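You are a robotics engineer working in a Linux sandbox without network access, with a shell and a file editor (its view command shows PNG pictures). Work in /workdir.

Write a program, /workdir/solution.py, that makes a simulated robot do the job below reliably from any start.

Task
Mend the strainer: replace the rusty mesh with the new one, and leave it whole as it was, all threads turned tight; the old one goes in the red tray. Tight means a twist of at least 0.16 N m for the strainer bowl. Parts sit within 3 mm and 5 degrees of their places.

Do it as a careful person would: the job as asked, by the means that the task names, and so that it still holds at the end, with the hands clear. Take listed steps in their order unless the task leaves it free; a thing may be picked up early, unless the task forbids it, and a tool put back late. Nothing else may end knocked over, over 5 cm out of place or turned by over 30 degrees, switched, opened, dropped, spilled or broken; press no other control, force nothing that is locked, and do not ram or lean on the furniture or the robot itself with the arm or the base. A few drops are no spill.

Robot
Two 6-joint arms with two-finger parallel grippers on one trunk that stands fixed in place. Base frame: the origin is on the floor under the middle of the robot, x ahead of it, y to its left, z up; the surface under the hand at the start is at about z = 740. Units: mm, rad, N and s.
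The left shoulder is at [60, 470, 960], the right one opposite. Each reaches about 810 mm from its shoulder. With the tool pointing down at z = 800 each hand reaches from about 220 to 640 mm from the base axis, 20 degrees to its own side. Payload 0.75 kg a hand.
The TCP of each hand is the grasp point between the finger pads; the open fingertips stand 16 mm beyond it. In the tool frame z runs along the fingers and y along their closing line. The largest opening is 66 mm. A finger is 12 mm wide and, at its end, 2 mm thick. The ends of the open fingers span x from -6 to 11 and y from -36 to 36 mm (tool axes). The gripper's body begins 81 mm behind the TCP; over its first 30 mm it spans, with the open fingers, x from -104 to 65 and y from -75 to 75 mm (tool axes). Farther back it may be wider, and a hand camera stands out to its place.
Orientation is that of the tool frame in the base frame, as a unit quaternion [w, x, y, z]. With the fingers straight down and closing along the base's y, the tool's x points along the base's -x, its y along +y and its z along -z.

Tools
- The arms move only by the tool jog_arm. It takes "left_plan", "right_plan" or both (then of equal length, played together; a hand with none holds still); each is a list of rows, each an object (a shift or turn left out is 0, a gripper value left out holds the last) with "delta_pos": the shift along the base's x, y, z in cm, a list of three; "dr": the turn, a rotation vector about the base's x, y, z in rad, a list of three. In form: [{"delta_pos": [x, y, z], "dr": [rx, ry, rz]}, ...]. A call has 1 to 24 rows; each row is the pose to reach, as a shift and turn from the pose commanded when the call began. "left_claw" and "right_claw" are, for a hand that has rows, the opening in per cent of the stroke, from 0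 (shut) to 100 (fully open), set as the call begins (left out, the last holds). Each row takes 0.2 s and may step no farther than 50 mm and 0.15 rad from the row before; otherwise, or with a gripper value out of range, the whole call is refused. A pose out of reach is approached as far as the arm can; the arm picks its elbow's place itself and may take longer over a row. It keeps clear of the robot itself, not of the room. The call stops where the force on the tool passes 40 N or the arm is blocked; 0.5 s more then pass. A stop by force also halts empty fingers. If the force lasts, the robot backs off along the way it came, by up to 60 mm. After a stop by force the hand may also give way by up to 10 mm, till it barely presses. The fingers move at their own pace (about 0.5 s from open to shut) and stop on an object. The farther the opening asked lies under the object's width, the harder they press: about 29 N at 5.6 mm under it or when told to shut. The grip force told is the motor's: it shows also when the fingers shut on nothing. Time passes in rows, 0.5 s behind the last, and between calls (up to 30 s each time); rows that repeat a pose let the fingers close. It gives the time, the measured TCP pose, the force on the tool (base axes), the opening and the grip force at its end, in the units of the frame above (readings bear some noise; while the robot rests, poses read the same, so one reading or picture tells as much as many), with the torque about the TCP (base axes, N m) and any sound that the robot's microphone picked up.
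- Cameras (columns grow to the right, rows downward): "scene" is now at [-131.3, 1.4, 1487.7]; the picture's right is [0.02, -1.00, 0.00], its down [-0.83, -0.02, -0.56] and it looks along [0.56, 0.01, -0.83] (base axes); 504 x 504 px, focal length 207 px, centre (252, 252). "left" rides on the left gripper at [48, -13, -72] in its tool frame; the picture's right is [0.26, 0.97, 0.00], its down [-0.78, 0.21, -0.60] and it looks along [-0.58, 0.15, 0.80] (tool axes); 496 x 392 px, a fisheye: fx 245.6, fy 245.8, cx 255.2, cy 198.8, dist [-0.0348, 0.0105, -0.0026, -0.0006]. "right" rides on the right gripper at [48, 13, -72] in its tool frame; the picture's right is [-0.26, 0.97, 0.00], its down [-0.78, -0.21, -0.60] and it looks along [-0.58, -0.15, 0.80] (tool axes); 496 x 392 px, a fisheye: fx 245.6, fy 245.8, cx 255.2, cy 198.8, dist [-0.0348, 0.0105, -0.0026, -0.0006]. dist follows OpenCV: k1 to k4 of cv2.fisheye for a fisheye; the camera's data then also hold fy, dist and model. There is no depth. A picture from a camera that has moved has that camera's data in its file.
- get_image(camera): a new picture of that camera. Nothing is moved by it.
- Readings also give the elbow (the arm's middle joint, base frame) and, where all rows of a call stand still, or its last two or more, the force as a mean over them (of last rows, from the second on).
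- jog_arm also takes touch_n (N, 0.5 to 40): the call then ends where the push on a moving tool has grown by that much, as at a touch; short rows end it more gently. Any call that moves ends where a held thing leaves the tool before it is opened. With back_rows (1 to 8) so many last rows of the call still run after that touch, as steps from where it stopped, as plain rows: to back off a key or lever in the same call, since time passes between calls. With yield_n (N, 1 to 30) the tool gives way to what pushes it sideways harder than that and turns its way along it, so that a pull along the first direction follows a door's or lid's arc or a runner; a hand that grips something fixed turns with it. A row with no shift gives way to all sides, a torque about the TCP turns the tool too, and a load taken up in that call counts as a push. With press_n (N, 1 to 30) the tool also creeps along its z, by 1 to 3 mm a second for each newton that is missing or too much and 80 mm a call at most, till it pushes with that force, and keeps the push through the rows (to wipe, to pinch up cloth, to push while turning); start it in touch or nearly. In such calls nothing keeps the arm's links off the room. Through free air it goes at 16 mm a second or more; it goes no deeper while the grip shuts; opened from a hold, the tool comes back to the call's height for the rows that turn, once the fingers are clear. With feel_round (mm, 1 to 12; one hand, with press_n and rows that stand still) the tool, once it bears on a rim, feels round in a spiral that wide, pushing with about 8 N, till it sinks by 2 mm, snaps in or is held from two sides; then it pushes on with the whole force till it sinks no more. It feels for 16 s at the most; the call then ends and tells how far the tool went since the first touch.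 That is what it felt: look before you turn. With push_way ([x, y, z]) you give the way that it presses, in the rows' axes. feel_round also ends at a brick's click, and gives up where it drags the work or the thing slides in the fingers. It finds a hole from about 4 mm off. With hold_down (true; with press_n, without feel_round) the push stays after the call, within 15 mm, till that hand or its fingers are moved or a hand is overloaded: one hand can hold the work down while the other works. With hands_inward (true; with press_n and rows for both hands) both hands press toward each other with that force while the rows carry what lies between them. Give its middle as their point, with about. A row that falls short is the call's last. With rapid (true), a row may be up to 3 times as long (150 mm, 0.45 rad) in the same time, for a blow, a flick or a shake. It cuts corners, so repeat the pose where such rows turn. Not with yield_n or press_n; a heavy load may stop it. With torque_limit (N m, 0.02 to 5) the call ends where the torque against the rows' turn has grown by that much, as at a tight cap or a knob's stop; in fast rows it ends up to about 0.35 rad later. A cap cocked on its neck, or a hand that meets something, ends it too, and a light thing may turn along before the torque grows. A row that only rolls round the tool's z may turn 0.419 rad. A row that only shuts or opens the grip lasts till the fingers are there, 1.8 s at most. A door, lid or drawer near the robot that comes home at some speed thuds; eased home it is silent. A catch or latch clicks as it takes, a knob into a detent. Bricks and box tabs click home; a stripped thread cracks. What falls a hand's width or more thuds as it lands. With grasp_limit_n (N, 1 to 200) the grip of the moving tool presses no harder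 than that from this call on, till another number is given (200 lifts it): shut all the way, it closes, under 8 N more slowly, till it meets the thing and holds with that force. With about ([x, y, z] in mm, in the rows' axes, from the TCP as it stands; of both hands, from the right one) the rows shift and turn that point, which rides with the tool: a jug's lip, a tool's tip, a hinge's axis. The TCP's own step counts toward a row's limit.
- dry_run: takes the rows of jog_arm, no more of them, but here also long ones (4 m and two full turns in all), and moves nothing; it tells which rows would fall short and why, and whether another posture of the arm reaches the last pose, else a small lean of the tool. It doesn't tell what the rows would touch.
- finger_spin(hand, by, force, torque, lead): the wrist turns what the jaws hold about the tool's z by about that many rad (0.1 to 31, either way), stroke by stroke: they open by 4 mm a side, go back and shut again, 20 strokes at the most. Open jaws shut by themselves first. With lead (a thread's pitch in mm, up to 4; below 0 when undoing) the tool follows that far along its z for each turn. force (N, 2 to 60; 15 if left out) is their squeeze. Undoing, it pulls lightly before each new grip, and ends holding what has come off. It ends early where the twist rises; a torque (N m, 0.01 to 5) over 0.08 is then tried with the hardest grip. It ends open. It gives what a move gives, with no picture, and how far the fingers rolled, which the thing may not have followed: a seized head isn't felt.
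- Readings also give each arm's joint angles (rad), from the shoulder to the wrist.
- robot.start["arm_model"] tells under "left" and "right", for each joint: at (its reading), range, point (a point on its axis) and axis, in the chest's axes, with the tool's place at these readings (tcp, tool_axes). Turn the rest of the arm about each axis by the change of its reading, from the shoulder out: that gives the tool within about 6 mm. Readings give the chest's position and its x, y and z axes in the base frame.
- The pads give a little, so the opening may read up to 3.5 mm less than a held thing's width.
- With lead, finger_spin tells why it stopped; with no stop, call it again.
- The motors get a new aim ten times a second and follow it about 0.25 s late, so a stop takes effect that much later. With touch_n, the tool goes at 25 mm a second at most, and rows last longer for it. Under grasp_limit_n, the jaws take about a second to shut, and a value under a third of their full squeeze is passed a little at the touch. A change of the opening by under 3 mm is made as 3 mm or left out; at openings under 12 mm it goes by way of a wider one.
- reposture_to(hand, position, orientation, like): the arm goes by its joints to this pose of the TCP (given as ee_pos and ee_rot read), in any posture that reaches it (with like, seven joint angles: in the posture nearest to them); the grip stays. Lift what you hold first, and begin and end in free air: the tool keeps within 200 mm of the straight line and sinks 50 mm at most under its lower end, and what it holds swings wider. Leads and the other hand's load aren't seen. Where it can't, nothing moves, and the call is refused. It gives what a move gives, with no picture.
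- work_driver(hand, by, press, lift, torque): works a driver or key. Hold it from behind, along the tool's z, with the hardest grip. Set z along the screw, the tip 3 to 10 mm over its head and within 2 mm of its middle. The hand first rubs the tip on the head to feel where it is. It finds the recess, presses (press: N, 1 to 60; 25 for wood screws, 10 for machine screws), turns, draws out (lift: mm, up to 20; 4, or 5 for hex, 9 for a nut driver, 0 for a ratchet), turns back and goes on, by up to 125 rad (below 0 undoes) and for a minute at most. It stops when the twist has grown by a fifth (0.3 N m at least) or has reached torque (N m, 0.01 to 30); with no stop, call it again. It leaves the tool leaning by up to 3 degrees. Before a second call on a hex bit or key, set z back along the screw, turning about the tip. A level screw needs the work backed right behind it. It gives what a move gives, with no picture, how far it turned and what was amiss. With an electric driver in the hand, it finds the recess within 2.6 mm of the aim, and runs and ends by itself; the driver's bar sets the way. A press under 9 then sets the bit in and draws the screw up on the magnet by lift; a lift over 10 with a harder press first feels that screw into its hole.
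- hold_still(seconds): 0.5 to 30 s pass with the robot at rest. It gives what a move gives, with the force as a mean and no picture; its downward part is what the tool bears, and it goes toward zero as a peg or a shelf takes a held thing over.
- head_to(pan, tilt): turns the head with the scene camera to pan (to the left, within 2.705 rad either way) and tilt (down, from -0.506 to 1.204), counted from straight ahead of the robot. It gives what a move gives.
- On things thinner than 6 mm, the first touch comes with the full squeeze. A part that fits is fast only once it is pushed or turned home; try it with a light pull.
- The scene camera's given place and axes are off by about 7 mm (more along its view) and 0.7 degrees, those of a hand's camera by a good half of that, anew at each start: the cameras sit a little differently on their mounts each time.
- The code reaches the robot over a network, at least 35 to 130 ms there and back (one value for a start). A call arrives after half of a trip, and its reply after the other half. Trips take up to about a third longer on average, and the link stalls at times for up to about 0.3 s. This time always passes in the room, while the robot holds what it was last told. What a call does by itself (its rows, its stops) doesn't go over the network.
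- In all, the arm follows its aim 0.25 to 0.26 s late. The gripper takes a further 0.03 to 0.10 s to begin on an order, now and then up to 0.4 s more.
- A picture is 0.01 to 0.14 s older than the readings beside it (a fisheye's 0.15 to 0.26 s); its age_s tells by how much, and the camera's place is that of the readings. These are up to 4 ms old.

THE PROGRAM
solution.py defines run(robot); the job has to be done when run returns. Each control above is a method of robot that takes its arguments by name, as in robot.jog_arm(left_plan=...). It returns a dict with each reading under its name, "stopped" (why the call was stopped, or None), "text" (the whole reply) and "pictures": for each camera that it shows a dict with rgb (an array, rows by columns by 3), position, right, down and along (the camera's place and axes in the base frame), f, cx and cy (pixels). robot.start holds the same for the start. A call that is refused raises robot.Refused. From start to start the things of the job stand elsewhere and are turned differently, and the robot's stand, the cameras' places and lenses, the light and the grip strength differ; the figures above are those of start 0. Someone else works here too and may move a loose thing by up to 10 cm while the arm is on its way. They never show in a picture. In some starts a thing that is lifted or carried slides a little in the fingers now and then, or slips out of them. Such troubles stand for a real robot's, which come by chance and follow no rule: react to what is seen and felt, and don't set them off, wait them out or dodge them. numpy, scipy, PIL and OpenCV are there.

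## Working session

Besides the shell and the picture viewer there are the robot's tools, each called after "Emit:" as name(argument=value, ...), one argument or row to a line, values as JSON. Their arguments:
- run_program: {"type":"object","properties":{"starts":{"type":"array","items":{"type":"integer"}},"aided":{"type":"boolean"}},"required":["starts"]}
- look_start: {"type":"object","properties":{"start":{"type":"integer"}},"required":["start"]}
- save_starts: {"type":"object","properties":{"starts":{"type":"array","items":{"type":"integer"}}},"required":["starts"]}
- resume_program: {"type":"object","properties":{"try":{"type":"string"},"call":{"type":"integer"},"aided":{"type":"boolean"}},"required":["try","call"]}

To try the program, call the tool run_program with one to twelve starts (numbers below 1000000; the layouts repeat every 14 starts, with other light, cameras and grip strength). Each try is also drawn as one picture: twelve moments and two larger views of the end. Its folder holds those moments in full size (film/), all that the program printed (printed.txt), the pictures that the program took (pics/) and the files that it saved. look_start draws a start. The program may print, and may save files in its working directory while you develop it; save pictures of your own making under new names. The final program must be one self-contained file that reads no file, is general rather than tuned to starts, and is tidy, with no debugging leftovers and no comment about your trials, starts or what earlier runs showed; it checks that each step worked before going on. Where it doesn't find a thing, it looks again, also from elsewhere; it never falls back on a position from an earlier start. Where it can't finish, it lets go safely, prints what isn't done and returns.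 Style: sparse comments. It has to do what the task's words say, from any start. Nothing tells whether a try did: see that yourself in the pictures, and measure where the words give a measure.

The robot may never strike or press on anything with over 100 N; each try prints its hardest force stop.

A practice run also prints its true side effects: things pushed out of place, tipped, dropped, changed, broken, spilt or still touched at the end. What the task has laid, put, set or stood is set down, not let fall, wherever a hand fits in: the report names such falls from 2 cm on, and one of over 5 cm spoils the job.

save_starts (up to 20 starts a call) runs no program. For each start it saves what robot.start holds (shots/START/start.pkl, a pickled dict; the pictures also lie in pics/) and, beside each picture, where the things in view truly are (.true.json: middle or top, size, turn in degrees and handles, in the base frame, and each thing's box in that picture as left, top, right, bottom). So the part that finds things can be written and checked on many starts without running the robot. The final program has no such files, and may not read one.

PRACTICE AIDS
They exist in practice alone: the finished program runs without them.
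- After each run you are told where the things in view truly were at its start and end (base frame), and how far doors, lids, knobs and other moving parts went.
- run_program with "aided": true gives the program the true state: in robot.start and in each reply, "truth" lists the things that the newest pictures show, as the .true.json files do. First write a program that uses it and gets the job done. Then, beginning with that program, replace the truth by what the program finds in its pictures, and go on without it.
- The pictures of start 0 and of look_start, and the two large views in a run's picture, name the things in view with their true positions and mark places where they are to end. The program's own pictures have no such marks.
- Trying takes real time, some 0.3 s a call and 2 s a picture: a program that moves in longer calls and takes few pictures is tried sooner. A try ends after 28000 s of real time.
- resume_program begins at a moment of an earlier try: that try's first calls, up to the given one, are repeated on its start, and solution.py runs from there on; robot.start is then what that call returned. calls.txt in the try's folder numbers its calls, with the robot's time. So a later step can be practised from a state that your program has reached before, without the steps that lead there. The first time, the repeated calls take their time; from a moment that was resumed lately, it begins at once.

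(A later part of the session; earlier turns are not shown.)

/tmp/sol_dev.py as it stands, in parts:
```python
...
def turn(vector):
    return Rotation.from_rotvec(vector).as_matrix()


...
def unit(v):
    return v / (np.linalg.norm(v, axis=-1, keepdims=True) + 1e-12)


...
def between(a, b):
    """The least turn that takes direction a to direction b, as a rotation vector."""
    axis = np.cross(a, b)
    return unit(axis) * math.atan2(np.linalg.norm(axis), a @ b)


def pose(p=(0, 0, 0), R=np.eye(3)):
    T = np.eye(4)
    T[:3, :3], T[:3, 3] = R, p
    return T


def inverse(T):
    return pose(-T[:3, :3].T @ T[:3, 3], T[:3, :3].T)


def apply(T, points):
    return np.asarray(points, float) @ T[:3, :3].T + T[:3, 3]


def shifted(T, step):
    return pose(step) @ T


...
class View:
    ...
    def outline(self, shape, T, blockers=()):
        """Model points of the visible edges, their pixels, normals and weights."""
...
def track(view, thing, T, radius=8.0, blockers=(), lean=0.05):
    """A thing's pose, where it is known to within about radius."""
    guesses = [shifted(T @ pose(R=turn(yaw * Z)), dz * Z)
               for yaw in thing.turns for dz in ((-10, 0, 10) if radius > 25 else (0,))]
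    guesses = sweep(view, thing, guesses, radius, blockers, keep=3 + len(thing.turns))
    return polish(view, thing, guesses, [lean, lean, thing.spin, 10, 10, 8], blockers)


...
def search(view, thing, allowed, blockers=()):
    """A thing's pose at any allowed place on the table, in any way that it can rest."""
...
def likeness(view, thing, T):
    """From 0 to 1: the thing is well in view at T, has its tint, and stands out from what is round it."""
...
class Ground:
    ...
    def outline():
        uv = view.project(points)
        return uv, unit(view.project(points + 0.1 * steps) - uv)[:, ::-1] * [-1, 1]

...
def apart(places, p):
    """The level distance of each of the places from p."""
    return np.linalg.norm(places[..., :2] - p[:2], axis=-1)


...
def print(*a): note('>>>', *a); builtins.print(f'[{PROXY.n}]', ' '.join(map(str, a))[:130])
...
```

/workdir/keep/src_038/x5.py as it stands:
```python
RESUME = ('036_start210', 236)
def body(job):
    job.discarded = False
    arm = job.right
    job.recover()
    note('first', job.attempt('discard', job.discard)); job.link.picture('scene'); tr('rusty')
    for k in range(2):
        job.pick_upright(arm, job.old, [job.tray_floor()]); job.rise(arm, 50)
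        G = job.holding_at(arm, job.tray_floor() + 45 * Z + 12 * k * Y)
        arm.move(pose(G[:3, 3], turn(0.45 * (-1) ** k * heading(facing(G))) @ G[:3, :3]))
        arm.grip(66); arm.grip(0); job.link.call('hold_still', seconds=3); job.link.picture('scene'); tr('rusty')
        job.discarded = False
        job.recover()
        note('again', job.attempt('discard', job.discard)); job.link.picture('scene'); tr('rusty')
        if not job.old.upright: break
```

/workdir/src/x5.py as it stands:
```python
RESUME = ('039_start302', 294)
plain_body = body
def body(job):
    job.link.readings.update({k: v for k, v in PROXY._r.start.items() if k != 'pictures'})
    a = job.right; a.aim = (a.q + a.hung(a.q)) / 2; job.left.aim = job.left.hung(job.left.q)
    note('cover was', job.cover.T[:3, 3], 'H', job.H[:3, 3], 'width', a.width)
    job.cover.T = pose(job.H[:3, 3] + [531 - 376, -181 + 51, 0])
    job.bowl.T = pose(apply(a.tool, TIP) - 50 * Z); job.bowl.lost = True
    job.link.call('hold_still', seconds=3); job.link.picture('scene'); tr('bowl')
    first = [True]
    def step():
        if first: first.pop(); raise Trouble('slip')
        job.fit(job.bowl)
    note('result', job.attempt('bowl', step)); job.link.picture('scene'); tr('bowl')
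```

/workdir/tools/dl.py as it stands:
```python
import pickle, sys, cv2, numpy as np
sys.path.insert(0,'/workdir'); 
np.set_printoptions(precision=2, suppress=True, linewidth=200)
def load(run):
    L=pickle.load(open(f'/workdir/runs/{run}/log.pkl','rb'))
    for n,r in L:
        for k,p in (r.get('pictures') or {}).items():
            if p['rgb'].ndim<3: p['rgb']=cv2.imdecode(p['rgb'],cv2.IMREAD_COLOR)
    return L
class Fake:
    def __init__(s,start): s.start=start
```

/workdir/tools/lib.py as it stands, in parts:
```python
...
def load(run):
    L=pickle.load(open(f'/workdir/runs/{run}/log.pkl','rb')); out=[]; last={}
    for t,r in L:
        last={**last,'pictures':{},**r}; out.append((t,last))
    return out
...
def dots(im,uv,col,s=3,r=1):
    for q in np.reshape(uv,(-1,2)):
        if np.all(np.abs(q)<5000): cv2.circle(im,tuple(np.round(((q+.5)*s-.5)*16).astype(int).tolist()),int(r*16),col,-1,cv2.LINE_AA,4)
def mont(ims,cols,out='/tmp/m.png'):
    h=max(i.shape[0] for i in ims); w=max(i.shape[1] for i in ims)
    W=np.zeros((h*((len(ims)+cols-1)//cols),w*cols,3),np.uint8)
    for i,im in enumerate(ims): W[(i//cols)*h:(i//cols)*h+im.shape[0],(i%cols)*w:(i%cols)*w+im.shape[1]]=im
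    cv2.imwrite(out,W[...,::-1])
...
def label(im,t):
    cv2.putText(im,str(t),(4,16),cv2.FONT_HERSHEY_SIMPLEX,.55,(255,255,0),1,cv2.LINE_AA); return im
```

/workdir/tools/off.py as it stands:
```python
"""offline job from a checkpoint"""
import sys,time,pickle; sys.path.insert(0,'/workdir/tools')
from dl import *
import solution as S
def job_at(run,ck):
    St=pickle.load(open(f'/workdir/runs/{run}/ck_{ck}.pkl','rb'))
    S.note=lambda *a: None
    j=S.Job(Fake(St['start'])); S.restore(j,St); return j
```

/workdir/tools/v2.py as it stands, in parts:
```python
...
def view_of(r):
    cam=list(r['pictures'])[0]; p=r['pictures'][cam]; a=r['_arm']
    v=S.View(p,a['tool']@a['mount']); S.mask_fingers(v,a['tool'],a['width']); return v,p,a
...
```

```bash
cd /workdir; cat /tmp/re.log; ls -la /tmp/re_0.pkl; cat > /tmp/t.py <<'E'
import sys; sys.path.insert(0,'/workdir/tools')
from off import *; from v4 import *
L=load('040_start302'); j=job_at('039_start302',294); part=j.bowl; ims=[]
for i in (313,316,319,357,360,363,366,395,398,404,410,413,424):
    v,p,a=view_of(L[i-294][1]); al=lambda q: S.apart(q,np.array([478,148.]))<70
    f=S.search(v,part,al); row='%d %.2f'%(i,f.score)
    for opts in ((0,),(-.2,.2)):
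        best=None
        for pitch in opts:
            for flip in (0,):
                M=S.pose(46*S.Z); T=S.shifted(f.T@M@S.pose(R=S.turn(pitch*S.Y))@S.inverse(M),0*S.Z); T=S.shifted(T,(770-S.apply(T,46*S.Z)[2])*S.Z) if pitch else T
                g=S.track(v,part,T,8,lean=.15); s=g.weakest*S.likeness(v,part,g.T)
                if best is None or s>best[0]: best=(s,g)
        row+=' | %.2f %s'%(best[0],best[1].axis)
    T=S.pose([457,193,781],S.turn(S.between(S.Z,S.unit(np.array([22.2,-51.5,-11.9]))))); g=S.track(v,part,T,10,lean=.1); print(row,'true %.2f like %.2f'%(g.weakest,S.likeness(v,part,g.T)))
    if i in (319,360,398,413): im=p['rgb'].copy(); dots(im,v.outline(part.shape,g.T)[1][::2],(255,0,0),1,.5); ims.append(label(im,i))
mont(ims,4)
E
python3 /tmp/t.py
```

```text
313 0.49 | 0.68 [ 0.4 -0.9 -0.2] | 0.69 [ 0.4 -0.9 -0.2] true 0.68 like 1.00
316 0.55 | 0.52 [-0.3  1.  -0. ] | 0.59 [-0.4  0.9  0.2] true 0.65 like 1.00
319 0.49 | 0.49 [-0.3  0.9 -0. ] | 0.45 [-0.4  0.9  0.2] true 0.75 like 1.00
357 0.61 | 0.60 [ 0.3 -0.9 -0. ] | 0.64 [ 0.4 -0.9 -0.2] true 0.76 like 0.83
360 0.43 | 0.42 [ 0.4 -0.9  0. ] | 0.72 [ 0.4 -0.9 -0.2] true 0.71 like 1.00
363 0.53 | 0.70 [ 0.4 -0.9 -0.2] | 0.71 [ 0.4 -0.9 -0.2] true 0.70 like 1.00
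366 0.44 | 0.51 [ 0.4 -0.9  0. ] | 0.67 [ 0.4 -0.9 -0.2] true 0.67 like 1.00
395 0.57 | 0.55 [ 0.2 -1.  -0. ] | 0.62 [ 0.4 -0.9 -0.2] true 0.69 like 0.90
398 0.47 | 0.46 [-0.4  0.9 -0. ] | 0.53 [-0.3  0.9 -0.1] true 0.70 like 1.00
404 0.46 | 0.47 [ 0.4 -0.9  0. ] | 0.71 [ 0.4 -0.9 -0.2] true 0.71 like 1.00
410 0.54 | 0.39 [ 0.4 -0.9  0. ] | 0.70 [ 0.4 -0.9 -0.2] true 0.70 like 1.00
413 0.58 | 0.59 [ 0.3 -0.9  0. ] | 0.74 [ 0.4 -0.9 -0.2] true 0.74 like 1.00
424 0.46 | 0.45 [ 0.3 -1.  -0. ] | 0.73 [ 0.4 -0.9 -0.2] true 0.72 like 1.00ls: cannot access '/tmp/re_0.pkl': No such file or directory
```

View /tmp/m.png

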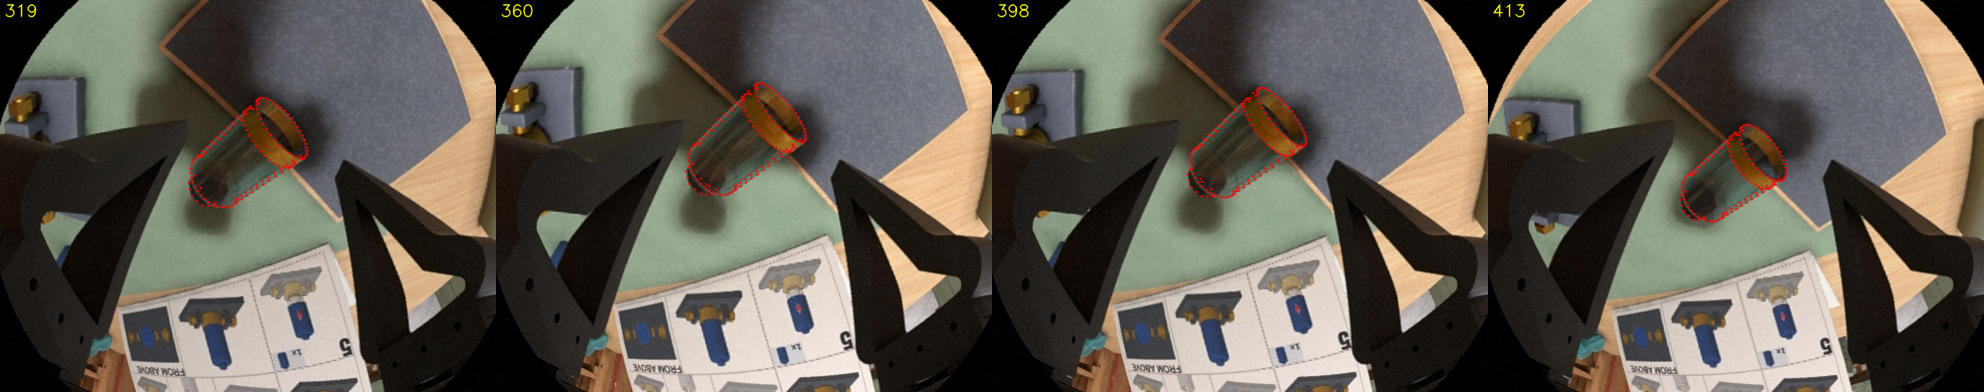

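```bash
cd /workdir && ls && wc -l src/* && cat /tmp/re.log | tail -5; ls -la /tmp/re_* ; ps aux | grep python | head
```

```text
__pycache__
build.sh
keep
old
pics
runs
sets
shots
solution.py
src
start0
tools
    83 src/10_geometry.py
   477 src/20_vision.py
   136 src/30_shapes.py
   276 src/40_arm.py
   291 src/50_bench.py
   271 src/60_hands.py
   409 src/70_job.py
    61 src/dev_base.py
    81 src/dev_proxy.py
     1 src/none.py
    23 src/x1.py
    16 src/x2.py
    24 src/x3.py
    19 src/x4.py
    14 src/x5.py
  2182 total
agent     3360  0.0  0.0   4320  2668 ?        S    21:58   0:00 grep pythonls: cannot access '/tmp/re_*': No such file or directory
```

```bash
cd /workdir && cat src/10_geometry.py src/20_vision.py
```

```text
"""Mend the strainer: take it apart, swap the rusty mesh for the new one, rebuild it."""
import contextlib
import copy
import itertools
import math
import operator

import cv2
import numpy as np
from scipy.spatial.transform import Rotation

X, Y, Z = np.eye(3)
TABLE = 740.0


class Trouble(Exception):
    """A step did not work."""


class Stopped(Trouble):
    """A move ended early."""


def turn(vector):
    return Rotation.from_rotvec(vector).as_matrix()


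def turn_of(R):
    return Rotation.from_matrix(R).as_rotvec()


def unit(v):
    return v / (np.linalg.norm(v, axis=-1, keepdims=True) + 1e-12)


def heading(yaw):
    return np.array([math.cos(yaw), math.sin(yaw), 0.0])


def bearing(v):
    return math.atan2(v[1], v[0])


def wrap(angle, period=2 * math.pi):
    return (angle + period / 2) % period - period / 2


def between(a, b):
    """The least turn that takes direction a to direction b, as a rotation vector."""
    axis = np.cross(a, b)
    return unit(axis) * math.atan2(np.linalg.norm(axis), a @ b)


def pose(p=(0, 0, 0), R=np.eye(3)):
    T = np.eye(4)
    T[:3, :3], T[:3, 3] = R, p
    return T


def inverse(T):
    return pose(-T[:3, :3].T @ T[:3, 3], T[:3, :3].T)


def apply(T, points):
    return np.asarray(points, float) @ T[:3, :3].T + T[:3, 3]


def shifted(T, step):
    return pose(step) @ T


def attitude(yaw, tilt=0.0):
    """Tool axes: fingers down, then swung outward by tilt toward the heading yaw."""
    return turn(yaw * Z) @ turn(-tilt * Y) @ np.diag([-1.0, 1.0, -1.0])


def aligned(T, axis=Z):
    """T, turned the least way that lays its z along axis."""
    return pose(T[:3, 3], turn(between(T[:3, 2], axis)) @ T[:3, :3])


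def flat(v):
    return math.hypot(v[0], v[1])


# ---------------------------------------------------------------- shapes and edge fitting

class Shape:
    """Edges and solids of a thing about its z axis.

    rims: (r, z); walls: (r, z0, z1), opaque drums; glass: clear drums;
    rings: closed polygons; boxes: (low corner, high corner), which only hide edges.
    """

    def __init__(self, rims=(), walls=(), glass=(), rings=(), boxes=()):
        self.rims, self.walls, self.glass = list(rims), list(walls), list(glass)
        self.rings, self.boxes = list(rings), list(boxes)
        self.fixed = [self.circle(r, z) for r, z in self.rims]
        self.fixed += [self.line(a, b) for ring in self.rings for a, b in zip(ring, np.roll(ring, 1, axis=0))]

    @staticmethod
    def circle(r, z):
        n = max(12, int(math.pi * r))
        a = np.arange(n) * 2 * math.pi / n
        return (np.c_[r * np.cos(a), r * np.sin(a), np.full(n, z)],
                np.c_[-np.sin(a), np.cos(a), np.zeros(n)] * 2 * math.pi * r / n)

    @staticmethod
    def line(a, b):
        a, b = np.array(a, float), np.array(b, float)
        n = max(2, int(np.linalg.norm(b - a) / 3))
        return a + np.outer((np.arange(n) + 0.5) / n, b - a), np.tile((b - a) / n, (n, 1))

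    def carrying(self, other, height=0.0):
        up = height * Z
        return Shape(self.rims + [(r, z + height) for r, z in other.rims],
                     self.walls + [(r, a + height, b + height) for r, a, b in other.walls],
                     self.glass + [(r, a + height, b + height) for r, a, b in other.glass],
                     self.rings + [ring + up for ring in other.rings],
                     self.boxes + [(lo + up, hi + up) for lo, hi in other.boxes])

    def edges(self, eye):
        """Edge points that show from eye, and the step along the edge at each."""
        lines = list(self.fixed)
        for r, z0, z1 in self.walls + self.glass:
            if flat(eye) > r * 1.05:
                for side in (-1, 1):
                    foot = r * heading(bearing(eye) + side * math.acos(r / flat(eye)))
                    lines.append(self.line(foot + z0 * Z, foot + z1 * Z))
        points, steps = (np.concatenate(part) for part in zip(*lines))
        seen = ~self.hides(eye, points, -0.3)
        return points[seen], steps[seen]

    def hides(self, eye, points, margin):
        d = points - eye
        d = np.where(np.abs(d) < 1e-9, 1e-9, d)
        hidden = np.zeros(len(points), bool)
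        a, b = (d[:, :2] ** 2).sum(1), d[:, :2] @ eye[:2]
        for r, z0, z1 in self.walls:
            disc = b * b - a * (eye[:2] @ eye[:2] - (r + margin) ** 2)
            root = np.sqrt(np.maximum(disc, 0))
            u, v = (z0 - margin - eye[2]) / d[:, 2], (z1 + margin - eye[2]) / d[:, 2]
            enter = np.maximum(np.maximum((-b - root) / a, np.minimum(u, v)), 0)
            leave = np.minimum(np.minimum((-b + root) / a, np.maximum(u, v)), 1)
            hidden |= (disc > 0) & (leave > enter)
        for lo, hi in self.boxes:
            u, v = (lo - margin - eye) / d, (hi + margin - eye) / d
            enter = np.maximum(np.minimum(u, v).max(1), 0)
            hidden |= np.minimum(np.maximum(u, v).min(1), 1) > enter
        return hidden


class View:
    """A picture with its camera's pose."""

    BINS = 12

    def __init__(self, picture, T=None):
        self.lens = picture
        self.rgb = cv2.GaussianBlur(np.asarray(picture["rgb"], np.float32), (0, 0), 0.7)
        self.size = np.array(self.rgb.shape[1::-1])
        self.T = self.given(picture) if T is None else T
        self.open = np.ones(self.rgb.shape[:2], np.uint8)
        if "dist" in picture:
            v, u = np.indices(self.open.shape)
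            self.open[np.hypot(u - picture["cx"], v - picture["cy"]) > 1.02 * picture["f"]] = 0
        self.open[:3] = self.open[-3:] = self.open[:, :3] = self.open[:, -3:] = 0
        self._response, self._tints = None, {}

    @staticmethod
    def given(picture):
        u, _, v = np.linalg.svd(np.array([picture[k] for k in ("right", "down", "along")]).T)
        return pose(picture["position"], u @ v)

    def within(self, frame):
        view = copy.copy(self)
        view.T = inverse(frame) @ self.T
        return view

    def of(self, thing):
        """The view in which to look for a thing: for a mesh, with its holes filled in."""
        if thing.shape is not TUBE:
            return self
        view = copy.copy(self)
        view.rgb, view._response = cv2.morphologyEx(self.rgb, cv2.MORPH_CLOSE, np.ones((5, 5))), None
        return view

    @property
    def eye(self):
        return self.T[:3, 3]

    def stretch(self, angle):
        k, a2 = self.lens["dist"], angle * angle
        return 1 + a2 * (k[0] + a2 * (k[1] + a2 * (k[2] + a2 * k[3])))

    def project(self, points):
        q = (points - self.eye) @ self.T[:3, :3]
        if "dist" in self.lens:
            r = np.hypot(q[..., 0], q[..., 1]) + 1e-9
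            angle = np.minimum(np.arctan2(r, q[..., 2]), 1.6)
            scale = angle * self.stretch(angle) / r
        else:
            scale = 1 / np.maximum(q[..., 2], 1e-3)
        lens = self.lens
        return (q[..., :2] * scale[..., None] * [lens["f"], lens.get("fy", lens["f"])]
                + [lens["cx"], lens["cy"]])

    def ray(self, uv):
        lens = self.lens
        xy = (np.asarray(uv, float) - [lens["cx"], lens["cy"]]) / [lens["f"], lens.get("fy", lens["f"])]
        r = np.linalg.norm(xy, axis=-1, keepdims=True) + 1e-9
        angle = np.arctan(r)
        if "dist" in lens:
            for _ in range(8):
                angle = r / self.stretch(angle)
        return np.concatenate([np.sin(angle) * xy / r, np.cos(angle)], -1) @ self.T[:3, :3].T

    def on_level(self, uv, z):
        d = self.ray(uv)
        return self.eye + d * (z - self.eye[2]) / np.minimum(d[..., 2:], -1e-3)

    def pixel(self, uv):
        q = np.clip(np.rint(uv), 0, self.size - 1).astype(int)
        return q[..., 1], q[..., 0]

    def shows(self, uv):
        return self.open[self.pixel(uv)] > 0

    def colour(self, uv):
        uv = np.asarray(uv, np.float32)
        return cv2.remap(self.rgb, uv[..., 0], uv[..., 1], cv2.INTER_LINEAR,
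                         borderMode=cv2.BORDER_REPLICATE)

    def unblocked(self, points, blockers, margin):
        """Whether the lines of sight to points pass the blockers, given as (shape, pose)."""
        seen = np.ones(len(points), bool)
        for shape, T in blockers:
            back = inverse(T)
            seen &= ~shape.hides(apply(back, self.eye), apply(back, points), margin)
        return seen

    def outline(self, shape, T, blockers=()):
        """Model points of the visible edges, their pixels, normals and weights."""
        points, steps = shape.edges(apply(inverse(T), self.eye))
        world = apply(T, points)
        uv = self.project(world)
        along = (self.project(apply(T, points + 0.05 * steps)) - uv) / 0.05
        seen = self.shows(uv) & self.unblocked(world, blockers, 1.0)
        weight = np.minimum(np.linalg.norm(along, axis=1) / 4, 1.5)
        return points[seen], uv[seen], (unit(along)[:, ::-1] * [-1, 1])[seen], weight[seen]

    def crossings(self, uv, normal, span, keep=4):
        """The clearest edges across each normal: their offsets and strengths (0 to 1)."""
        s = np.arange(-span - 1.5, span + 1.6, 0.5)
        across = uv[:, None] + s[None, :, None] * normal[:, None]
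        tangent = (normal[:, ::-1] * [-1, 1])[:, None]
        profile = sum(self.colour(across + k * tangent) for k in (-1.5, 0, 1.5)) / 3
        slope = np.linalg.norm(profile[:, 2:] - profile[:, :-2], axis=2)
        a, b, c = slope[:, :-2], slope[:, 1:-1], slope[:, 2:]
        floor = 2.5 + 0.03 * profile[:, 2:-2].mean(2)
        strength = np.where((b > a) & (b >= c), b ** 3 / (b ** 3 + floor ** 3), 0)
        offset = s[2:-2] + np.clip(0.25 * (a - c) / np.minimum(a - 2 * b + c, -1e-6), -0.5, 0.5)
        best = np.argsort(-strength, axis=1)[:, :keep]
        return np.take_along_axis(offset, best, 1), np.take_along_axis(strength, best, 1)

    def response(self):
        """For each edge direction, a smooth map of how well the picture shows such an edge."""
        if self._response is None:
            gx, gy = (cv2.Sobel(self.rgb, cv2.CV_32F, dx, 1 - dx) / 8 for dx in (1, 0))
            xx, xy, yy = (cv2.GaussianBlur((a * b).sum(2), (0, 0), 0.8)
                          for a, b in ((gx, gx), (gx, gy), (gy, gy)))
            energy = xx + yy
            norm = energy + 0.5 * cv2.GaussianBlur(energy, (0, 0), 3) + (2.5 + 0.03 * self.rgb.mean(2)) ** 2
            maps = []
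            for k in range(self.BINS):
                c, s = math.cos(k * 2 * math.pi / self.BINS), math.sin(k * 2 * math.pi / self.BINS)
                match = np.maximum(((xx - yy) * c + 2 * xy * s) / (energy + 1e-6), 0)
                maps.append(cv2.GaussianBlur(match ** 2 * energy / norm * self.open, (0, 0), 1.0))
            self._response = np.array(maps)
        return self._response

    def slide(self, uv, normal, weight, shifts):
        """Edge support for an outline at each of several pixel shifts."""
        bins = np.rint(np.arctan2(normal[:, 1], normal[:, 0]) * self.BINS / math.pi).astype(int)
        rows, cols = self.pixel(uv[None] + shifts[:, None])
        return self.response()[bins % self.BINS, rows, cols] @ weight / (weight.sum() + 5)

    def tint(self, thing):
        if thing.tint not in self._tints:
            mask = (thing.tint(self.rgb) * self.open).astype(np.float32)
            self._tints[thing.tint] = cv2.GaussianBlur(mask, (0, 0), 0.6)
        return self._tints[thing.tint]

    def tinted(self, tint, marks, shifts):
        """How well the better half of the marks fall on the tint, at each pixel shift."""
        values = tint[self.pixel(self.project(marks)[None] + shifts[:, None])]
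        return np.sort(values, 1)[:, len(marks) // 2:].mean(1)


class Fit:
    """score: the share of the outline that lies on edges; weakest: that share in the worst direction."""

    def __init__(self, T=np.eye(4), score=0.0, weakest=0.0):
        self.T, self.score, self.weakest = T, score, weakest

    @property
    def p(self):
        return self.T[:3, 3]


SCORE = operator.attrgetter("score")


def refine(view, shape, T, spread, prior=None, blockers=(), blur=3.0):
    """Draw a shape's pose onto the picture's edges.

    spread: how far the pose may stray from the prior, as three turns about the
    shape's own axes and three shifts along the world's.
    """
    prior = T if prior is None else prior
    stiff = 1 / np.asarray(spread, float) ** 2
    for sigma in [s for s in (5.0, 3.0, 2.0, 1.3, 0.9, 0.7) if s <= blur]:
        points, uv, normal, weight = view.outline(shape, T, blockers)
        if len(points) < 8:
            return Fit(T)
        offset, strength = view.crossings(uv, normal, math.ceil(3 * sigma))
        world = apply(T, points)
        moves = [np.cross(T[:3, k], world - T[:3, 3]) for k in range(3)] + list(np.eye(3))
        J = np.stack([((view.project(world + 1e-3 * m) - uv) * normal).sum(1) / 1e-3 for m in moves], 1)
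        strayed = np.r_[turn_of(prior[:3, :3].T @ T[:3, :3]), T[:3, 3] - prior[:3, 3]]
        step = np.zeros(6)
        for _ in range(4):
            like = strength * np.exp(-0.5 * ((offset - (J @ step)[:, None]) / sigma) ** 2)
            share = like / (like.sum(1, keepdims=True) + 0.25) * weight[:, None] / (1 + sigma) ** 2
            step = np.linalg.solve(J.T @ (J * share.sum(1)[:, None]) + np.diag(stiff),
                                   J.T @ (share * offset).sum(1) - stiff * strayed)
        T = pose(T[:3, 3] + step[3:], T[:3, :3] @ turn(step[:3]))
    support = weight * (strength * np.exp(-0.5 * (offset - (J @ step)[:, None]) ** 2)).max(1)
    shares = np.linalg.solve((normal.T * weight) @ normal + 2.5 * np.eye(2), (normal.T * support) @ normal)
    return Fit(T, support.sum() / (weight.sum() + 5), np.linalg.eigvals(shares).real.min())


def pixel_grid(radius, step):
    a = np.arange(-(radius // step), radius // step + 1) * step
    grid = np.stack(np.meshgrid(a, a), -1).reshape(-1, 2)
    return grid[np.hypot(*grid.T) <= radius]


def sweep(view, thing, guesses, radius, blockers=(), tint=None, keep=4):
    """The likeliest poses within radius (mm, level) of the guesses, by sliding their outlines."""
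    found = []
    for T in guesses:
        _, uv, normal, weight = view.outline(thing.shape, T, blockers)
        if len(uv) < 8:
            continue
        marks = apply(T, thing.marks)
        anchor = marks.mean(0)
        scale = view.lens["f"] / np.linalg.norm(anchor - view.eye)
        shifts = pixel_grid(radius * scale + 2, 2 if radius * scale > 12 else 1)
        thin = slice(None, None, 1 + len(uv) // 160)
        support = view.slide(uv[thin], normal[thin], weight[thin], shifts)
        if tint is not None:
            support = support * view.tinted(tint, marks, shifts)
        for _ in range(3 if len(guesses) < 20 else 1):
            k = support.argmax()
            moved = view.on_level(view.project(anchor) + shifts[k], anchor[2]) - anchor
            found.append((support[k], shifted(T, moved)))
            support = np.where(np.hypot(*(shifts - shifts[k]).T) < 5, -1, support)
    found.sort(key=lambda f: -f[0])
    best = []
    for _, T in found:
        if len(best) < keep and all(np.linalg.norm(T[:3, 3] - B[:3, 3]) > 3
                                    or np.abs(T[:3, :3] - B[:3, :3]).max() > 0.12 for B in best):
            best.append(T)
    return best


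def polish(view, thing, guesses, spread, blockers=()):
    fits = [refine(view, thing.shape, T, spread, blockers=blockers, blur=5) for T in guesses]
    if not fits:
        return Fit()
    best = max(fits, key=SCORE)
    return refine(view, thing.shape, best.T, spread, blockers=blockers, blur=2)


def track(view, thing, T, radius=8.0, blockers=(), lean=0.05):
    """A thing's pose, where it is known to within about radius."""
    guesses = [shifted(T @ pose(R=turn(yaw * Z)), dz * Z)
               for yaw in thing.turns for dz in ((-10, 0, 10) if radius > 25 else (0,))]
    guesses = sweep(view, thing, guesses, radius, blockers, keep=3 + len(thing.turns))
    return polish(view, thing, guesses, [lean, lean, thing.spin, 10, 10, 8], blockers)


def revisit(view, thing, T, radii, blockers=(), lean=0.02):
    """The pose of a thing last seen at T; it counts as moved only where the picture shows that clearly."""
    spread = [lean, lean, min(thing.spin, 0.05), 2, 2, 2.5]
    fit = max((refine(view, thing.shape, T, spread, blockers=blockers, blur=blur) for blur in (2, 5)),
              key=SCORE)
    for radius in radii:
        moved = track(view, thing, T, radius, blockers, lean)
        if moved.weakest > fit.weakest + 0.06 and moved.score > fit.score:
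            fit = moved
        if fit.score > 0.6:
            break
    return fit


def search(view, thing, allowed, blockers=()):
    """A thing's pose at any allowed place on the table, in any way that it can rest."""
    tint = view.tint(thing)
    pixels = np.argwhere(tint > 0.5)[:, ::-1]
    guesses = []
    for rest in thing.rests:
        anchor = apply(rest, thing.marks.mean(0))
        cells = np.unique(np.rint(view.on_level(pixels, anchor[2])[:, :2] / 40), axis=0) * 40
        cells = cells[np.any([allowed(cells + corner[:2]) for corner in rectangle(12, 12, 0)], 0)]
        guesses += [shifted(rest, np.r_[cell - anchor[:2], 0]) for cell in cells]
    fits = [polish(view, thing, [T], [0.04, 0.04, thing.spin, 10, 10, 6] if abs(T[2, 2]) > 0.9 else
                   [0.2, 0.02, thing.spin, 10, 10, 6], blockers)
            for T in sweep(view, thing, guesses, 30, blockers, tint, keep=10 + len(guesses) // 22)]
    for fit in fits:
        middle = apply(fit.T, [thing.height / 2 * Z])
        possible = allowed(middle[:, :2]) & view.unblocked(middle, blockers, 3.0)
        fit.score = fit.weakest * likeness(view, thing, fit.T) * possible[0]
    return max(fits, key=SCORE, default=Fit())


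def contrast(view, hull):
    """The step in colour across the faintest stretch of a closed outline."""
    loop = np.r_[hull, hull[:1]]
    along = np.r_[0, np.cumsum(np.linalg.norm(np.diff(loop, axis=0), axis=1))]
    border = np.stack([np.interp(np.arange(40) * along[-1] / 40, along, side) for side in loop.T], 1)
    pairs = border + np.multiply.outer([-3.5, 3.5], unit(border - border.mean(0)))
    inner, outer = np.log(view.colour(pairs) + 15)
    step = np.where(view.shows(pairs).all(0), np.minimum(np.abs(outer - inner).max(1), 0.3), 0.2)
    return np.mean([np.roll(step, k) for k in range(6)], 0).min()


def likeness(view, thing, T):
    """From 0 to 1: the thing is well in view at T, has its tint, and stands out from what is round it."""
    uv = view.project(apply(T, thing.shape.edges(apply(inverse(T), view.eye))[0]))
    hull = cv2.convexHull(uv.astype(np.float32))[:, 0]
    around = hull + 5 * unit(hull - hull.mean(0))
    inside = view.tinted(view.tint(thing), apply(T, thing.marks), np.zeros((1, 2)))[0]
    if thing.tint is not anything:
        distinct = 1.15 - view.tint(thing)[view.pixel(around)].mean()
    else:
        distinct = (0.85 if T[2, 2] > 0.9 else 0.55) + 2.7 * contrast(view, hull)
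    return min(1, 0.3 + inside) * min(1, distinct) * min(1, 0.25 + view.shows(uv).mean())


def blue(rgb):
    r, g, b = cv2.split(rgb)
    return (b > 1.7 * r + 5) & (b > 1.2 * g)


def red(rgb):
    r, g, b = cv2.split(rgb)
    return (r > 1.55 * g + 8) & (g < 1.3 * b + 8)


def red_speck(rgb):
    _, labels, stats, _ = cv2.connectedComponentsWithStats(red(rgb).astype(np.uint8))
    return stats[labels, cv2.CC_STAT_AREA] < 1800


def anything(rgb):
    return np.ones(rgb.shape[:2], bool)


class Ground:
    """A map of where the table is bare: the smooth, warm or green areas round things that stand on it.

    room: each cell's distance from what is not bare; depth: from what stands at the back.
    """

    CELL, SIZE = 5.0, (136, 280)
    CORNER = np.array([170.0, -700.0, TABLE])

    def __init__(self, view, drums):
        self.points = self.CORNER + self.CELL * np.indices((*self.SIZE, 1))[..., 0].transpose(1, 2, 0)
        shade = np.log(view.colour(view.project(self.points)) + 15)
        slope = np.hypot(*(cv2.Sobel(shade, cv2.CV_32F, dx, 1 - dx) / 8 for dx in (1, 0))).max(2)
        gap = np.min([np.linalg.norm(self.points - place, axis=2) - radius for place, radius in drums], 0)
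        near = (gap > 10) & (gap < 110)
        blueness = shade[..., 2] - shade[..., :2].max(2)
        light = shade.max(2)
        plain = ((slope < 0.07) & (blueness < np.percentile(blueness[near], 65) + 0.09)
                 & (light > np.percentile(light[near], 65) - 0.7) & (gap > -20))
        plain = cv2.morphologyEx(plain.astype(np.uint8), cv2.MORPH_OPEN, np.ones((3, 3)))
        count, labels = cv2.connectedComponents(plain, connectivity=4)
        wanted = np.bincount(labels[near & (plain > 0)], minlength=count) > 150
        bare = cv2.morphologyEx(wanted[labels].astype(np.uint8), cv2.MORPH_CLOSE, np.ones((7, 7)))
        before = cv2.morphologyEx(np.maximum.accumulate(bare[::-1])[::-1].copy(), cv2.MORPH_CLOSE, np.ones((1, 41)))
        self.room = self.CELL * cv2.distanceTransform(np.pad(bare, 1), cv2.DIST_L2, 5)[1:-1, 1:-1]
        self.depth = self.CELL * cv2.distanceTransform(before, cv2.DIST_L2, 5)
        self.front, self.side = self.points[bare > 0, :2].min(0, initial=400)

    def open_at(self, places, overhang=0.0):
        """Whether places lie on the table, a hand's half width from whatever stands to its right."""
        return (places[:, 0] > self.front - overhang) & (places[:, 1] > self.side + 60)


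# ---------------------------------------------------------------- the fingers in the picture

def finger_corners(width, side):
    """Tool-frame corners of a finger's outline: root, the tip's two ends, the back."""
    corners = np.array([[-23.35, 5.68, -45], [-2.06, 0, 16], [8.17, 0.14, 16], [13.02, 12.57, -10]])
    return (corners + [0, width / 2, 0]) * [1, side, 1]


def mask_fingers(view, tool, width):
    for side in (-1, 1):
        root, low, high, back = finger_corners(width, side)
        chain = [low + 1.6 * (root - low), low, high, high + 2.6 * (back - high),
                 np.array([10, side * (width / 2 + 70), -70]), low + 1.6 * (root - low)]
        border = np.concatenate([np.linspace(a, b, 8) for a, b in zip(chain, chain[1:])])
        polygon = [np.rint(view.project(apply(tool, border))).astype(np.int32)]
        cv2.fillPoly(view.open, polygon, 0)
        cv2.polylines(view.open, polygon, True, 0, 4)


def find_mount(pictures, nominal, width):
    """The camera's true pose in the tool frame, from the outline of the fingers."""
    points, steps = [], []
    for side in (-1, 1):
        root, low, high, back = finger_corners(width, side)
        for a, b, start, end, n in ((high, low, 0.2, 0.8, 8), (low, root, 0.04, 1, 24), (back, high, 0, 0.95, 16)):
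            points.append(a + np.outer(np.linspace(start, end, n), b - a))
            steps.append(np.tile(side * unit(b - a), (n, 1)))
    points, steps = np.concatenate(points), np.concatenate(steps)
    view = View(pictures[0], nominal)
    view.rgb = np.mean([View(p).rgb.max(2) for p in pictures], 0)

    def outline():
        uv = view.project(points)
        return uv, unit(view.project(points + 0.1 * steps) - uv)[:, ::-1] * [-1, 1]

    normal = outline()[1]
    a = np.arange(-12, 12.1, 1.5)
    grid = np.stack(np.meshgrid(a, a, a), -1).reshape(-1, 3)
    uv = view.project(points[None] - grid[:, None])
    contrast = np.log((view.colour(uv + 3 * normal) + 10) / (view.colour(uv - 3 * normal) + 10))
    view.T = shifted(nominal, grid[np.clip(contrast, -0.6, 0.6).mean(1).argmax()])
    stiff = 0.5 / np.array([0.005] * 3 + [4.0] * 3) ** 2
    for span in (8, 6, 4, 3, 2, 2):
        uv, normal = outline()
        s = np.arange(-span - 0.5, span + 0.6, 0.5)
        profile = view.colour(uv[:, None] + s[None, :, None] * normal[:, None])
        rise = np.maximum(profile[:, 2:] - profile[:, :-2], 0)
        peak = (rise / (profile[:, :-2] + 10)).argmax(1)
        rise = rise ** 3 * (np.abs(np.arange(rise.shape[1]) - peak[:, None]) <= 4) + 1e-9
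        offset = rise @ s[1:-1] / rise.sum(1)
        moves = [np.cross(points - view.eye, axis) for axis in np.eye(3)] + list(-np.eye(3))
        J = np.stack([((view.project(points + 1e-3 * m) - uv) * normal).sum(1) / 1e-3 for m in moves], 1)
        w = (rise.max(1) > 500) / (1 + (offset / (0.3 * span)) ** 2)
        strayed = np.r_[turn_of(view.T[:3, :3] @ nominal[:3, :3].T), view.eye - nominal[:3, 3]]
        step = np.linalg.solve(J.T @ (J * w[:, None]) + np.diag(stiff), J.T @ (w * offset) - stiff * strayed)
        view.T = pose(view.eye + step[3:], turn(step[:3]) @ view.T[:3, :3])
    return view.T
```

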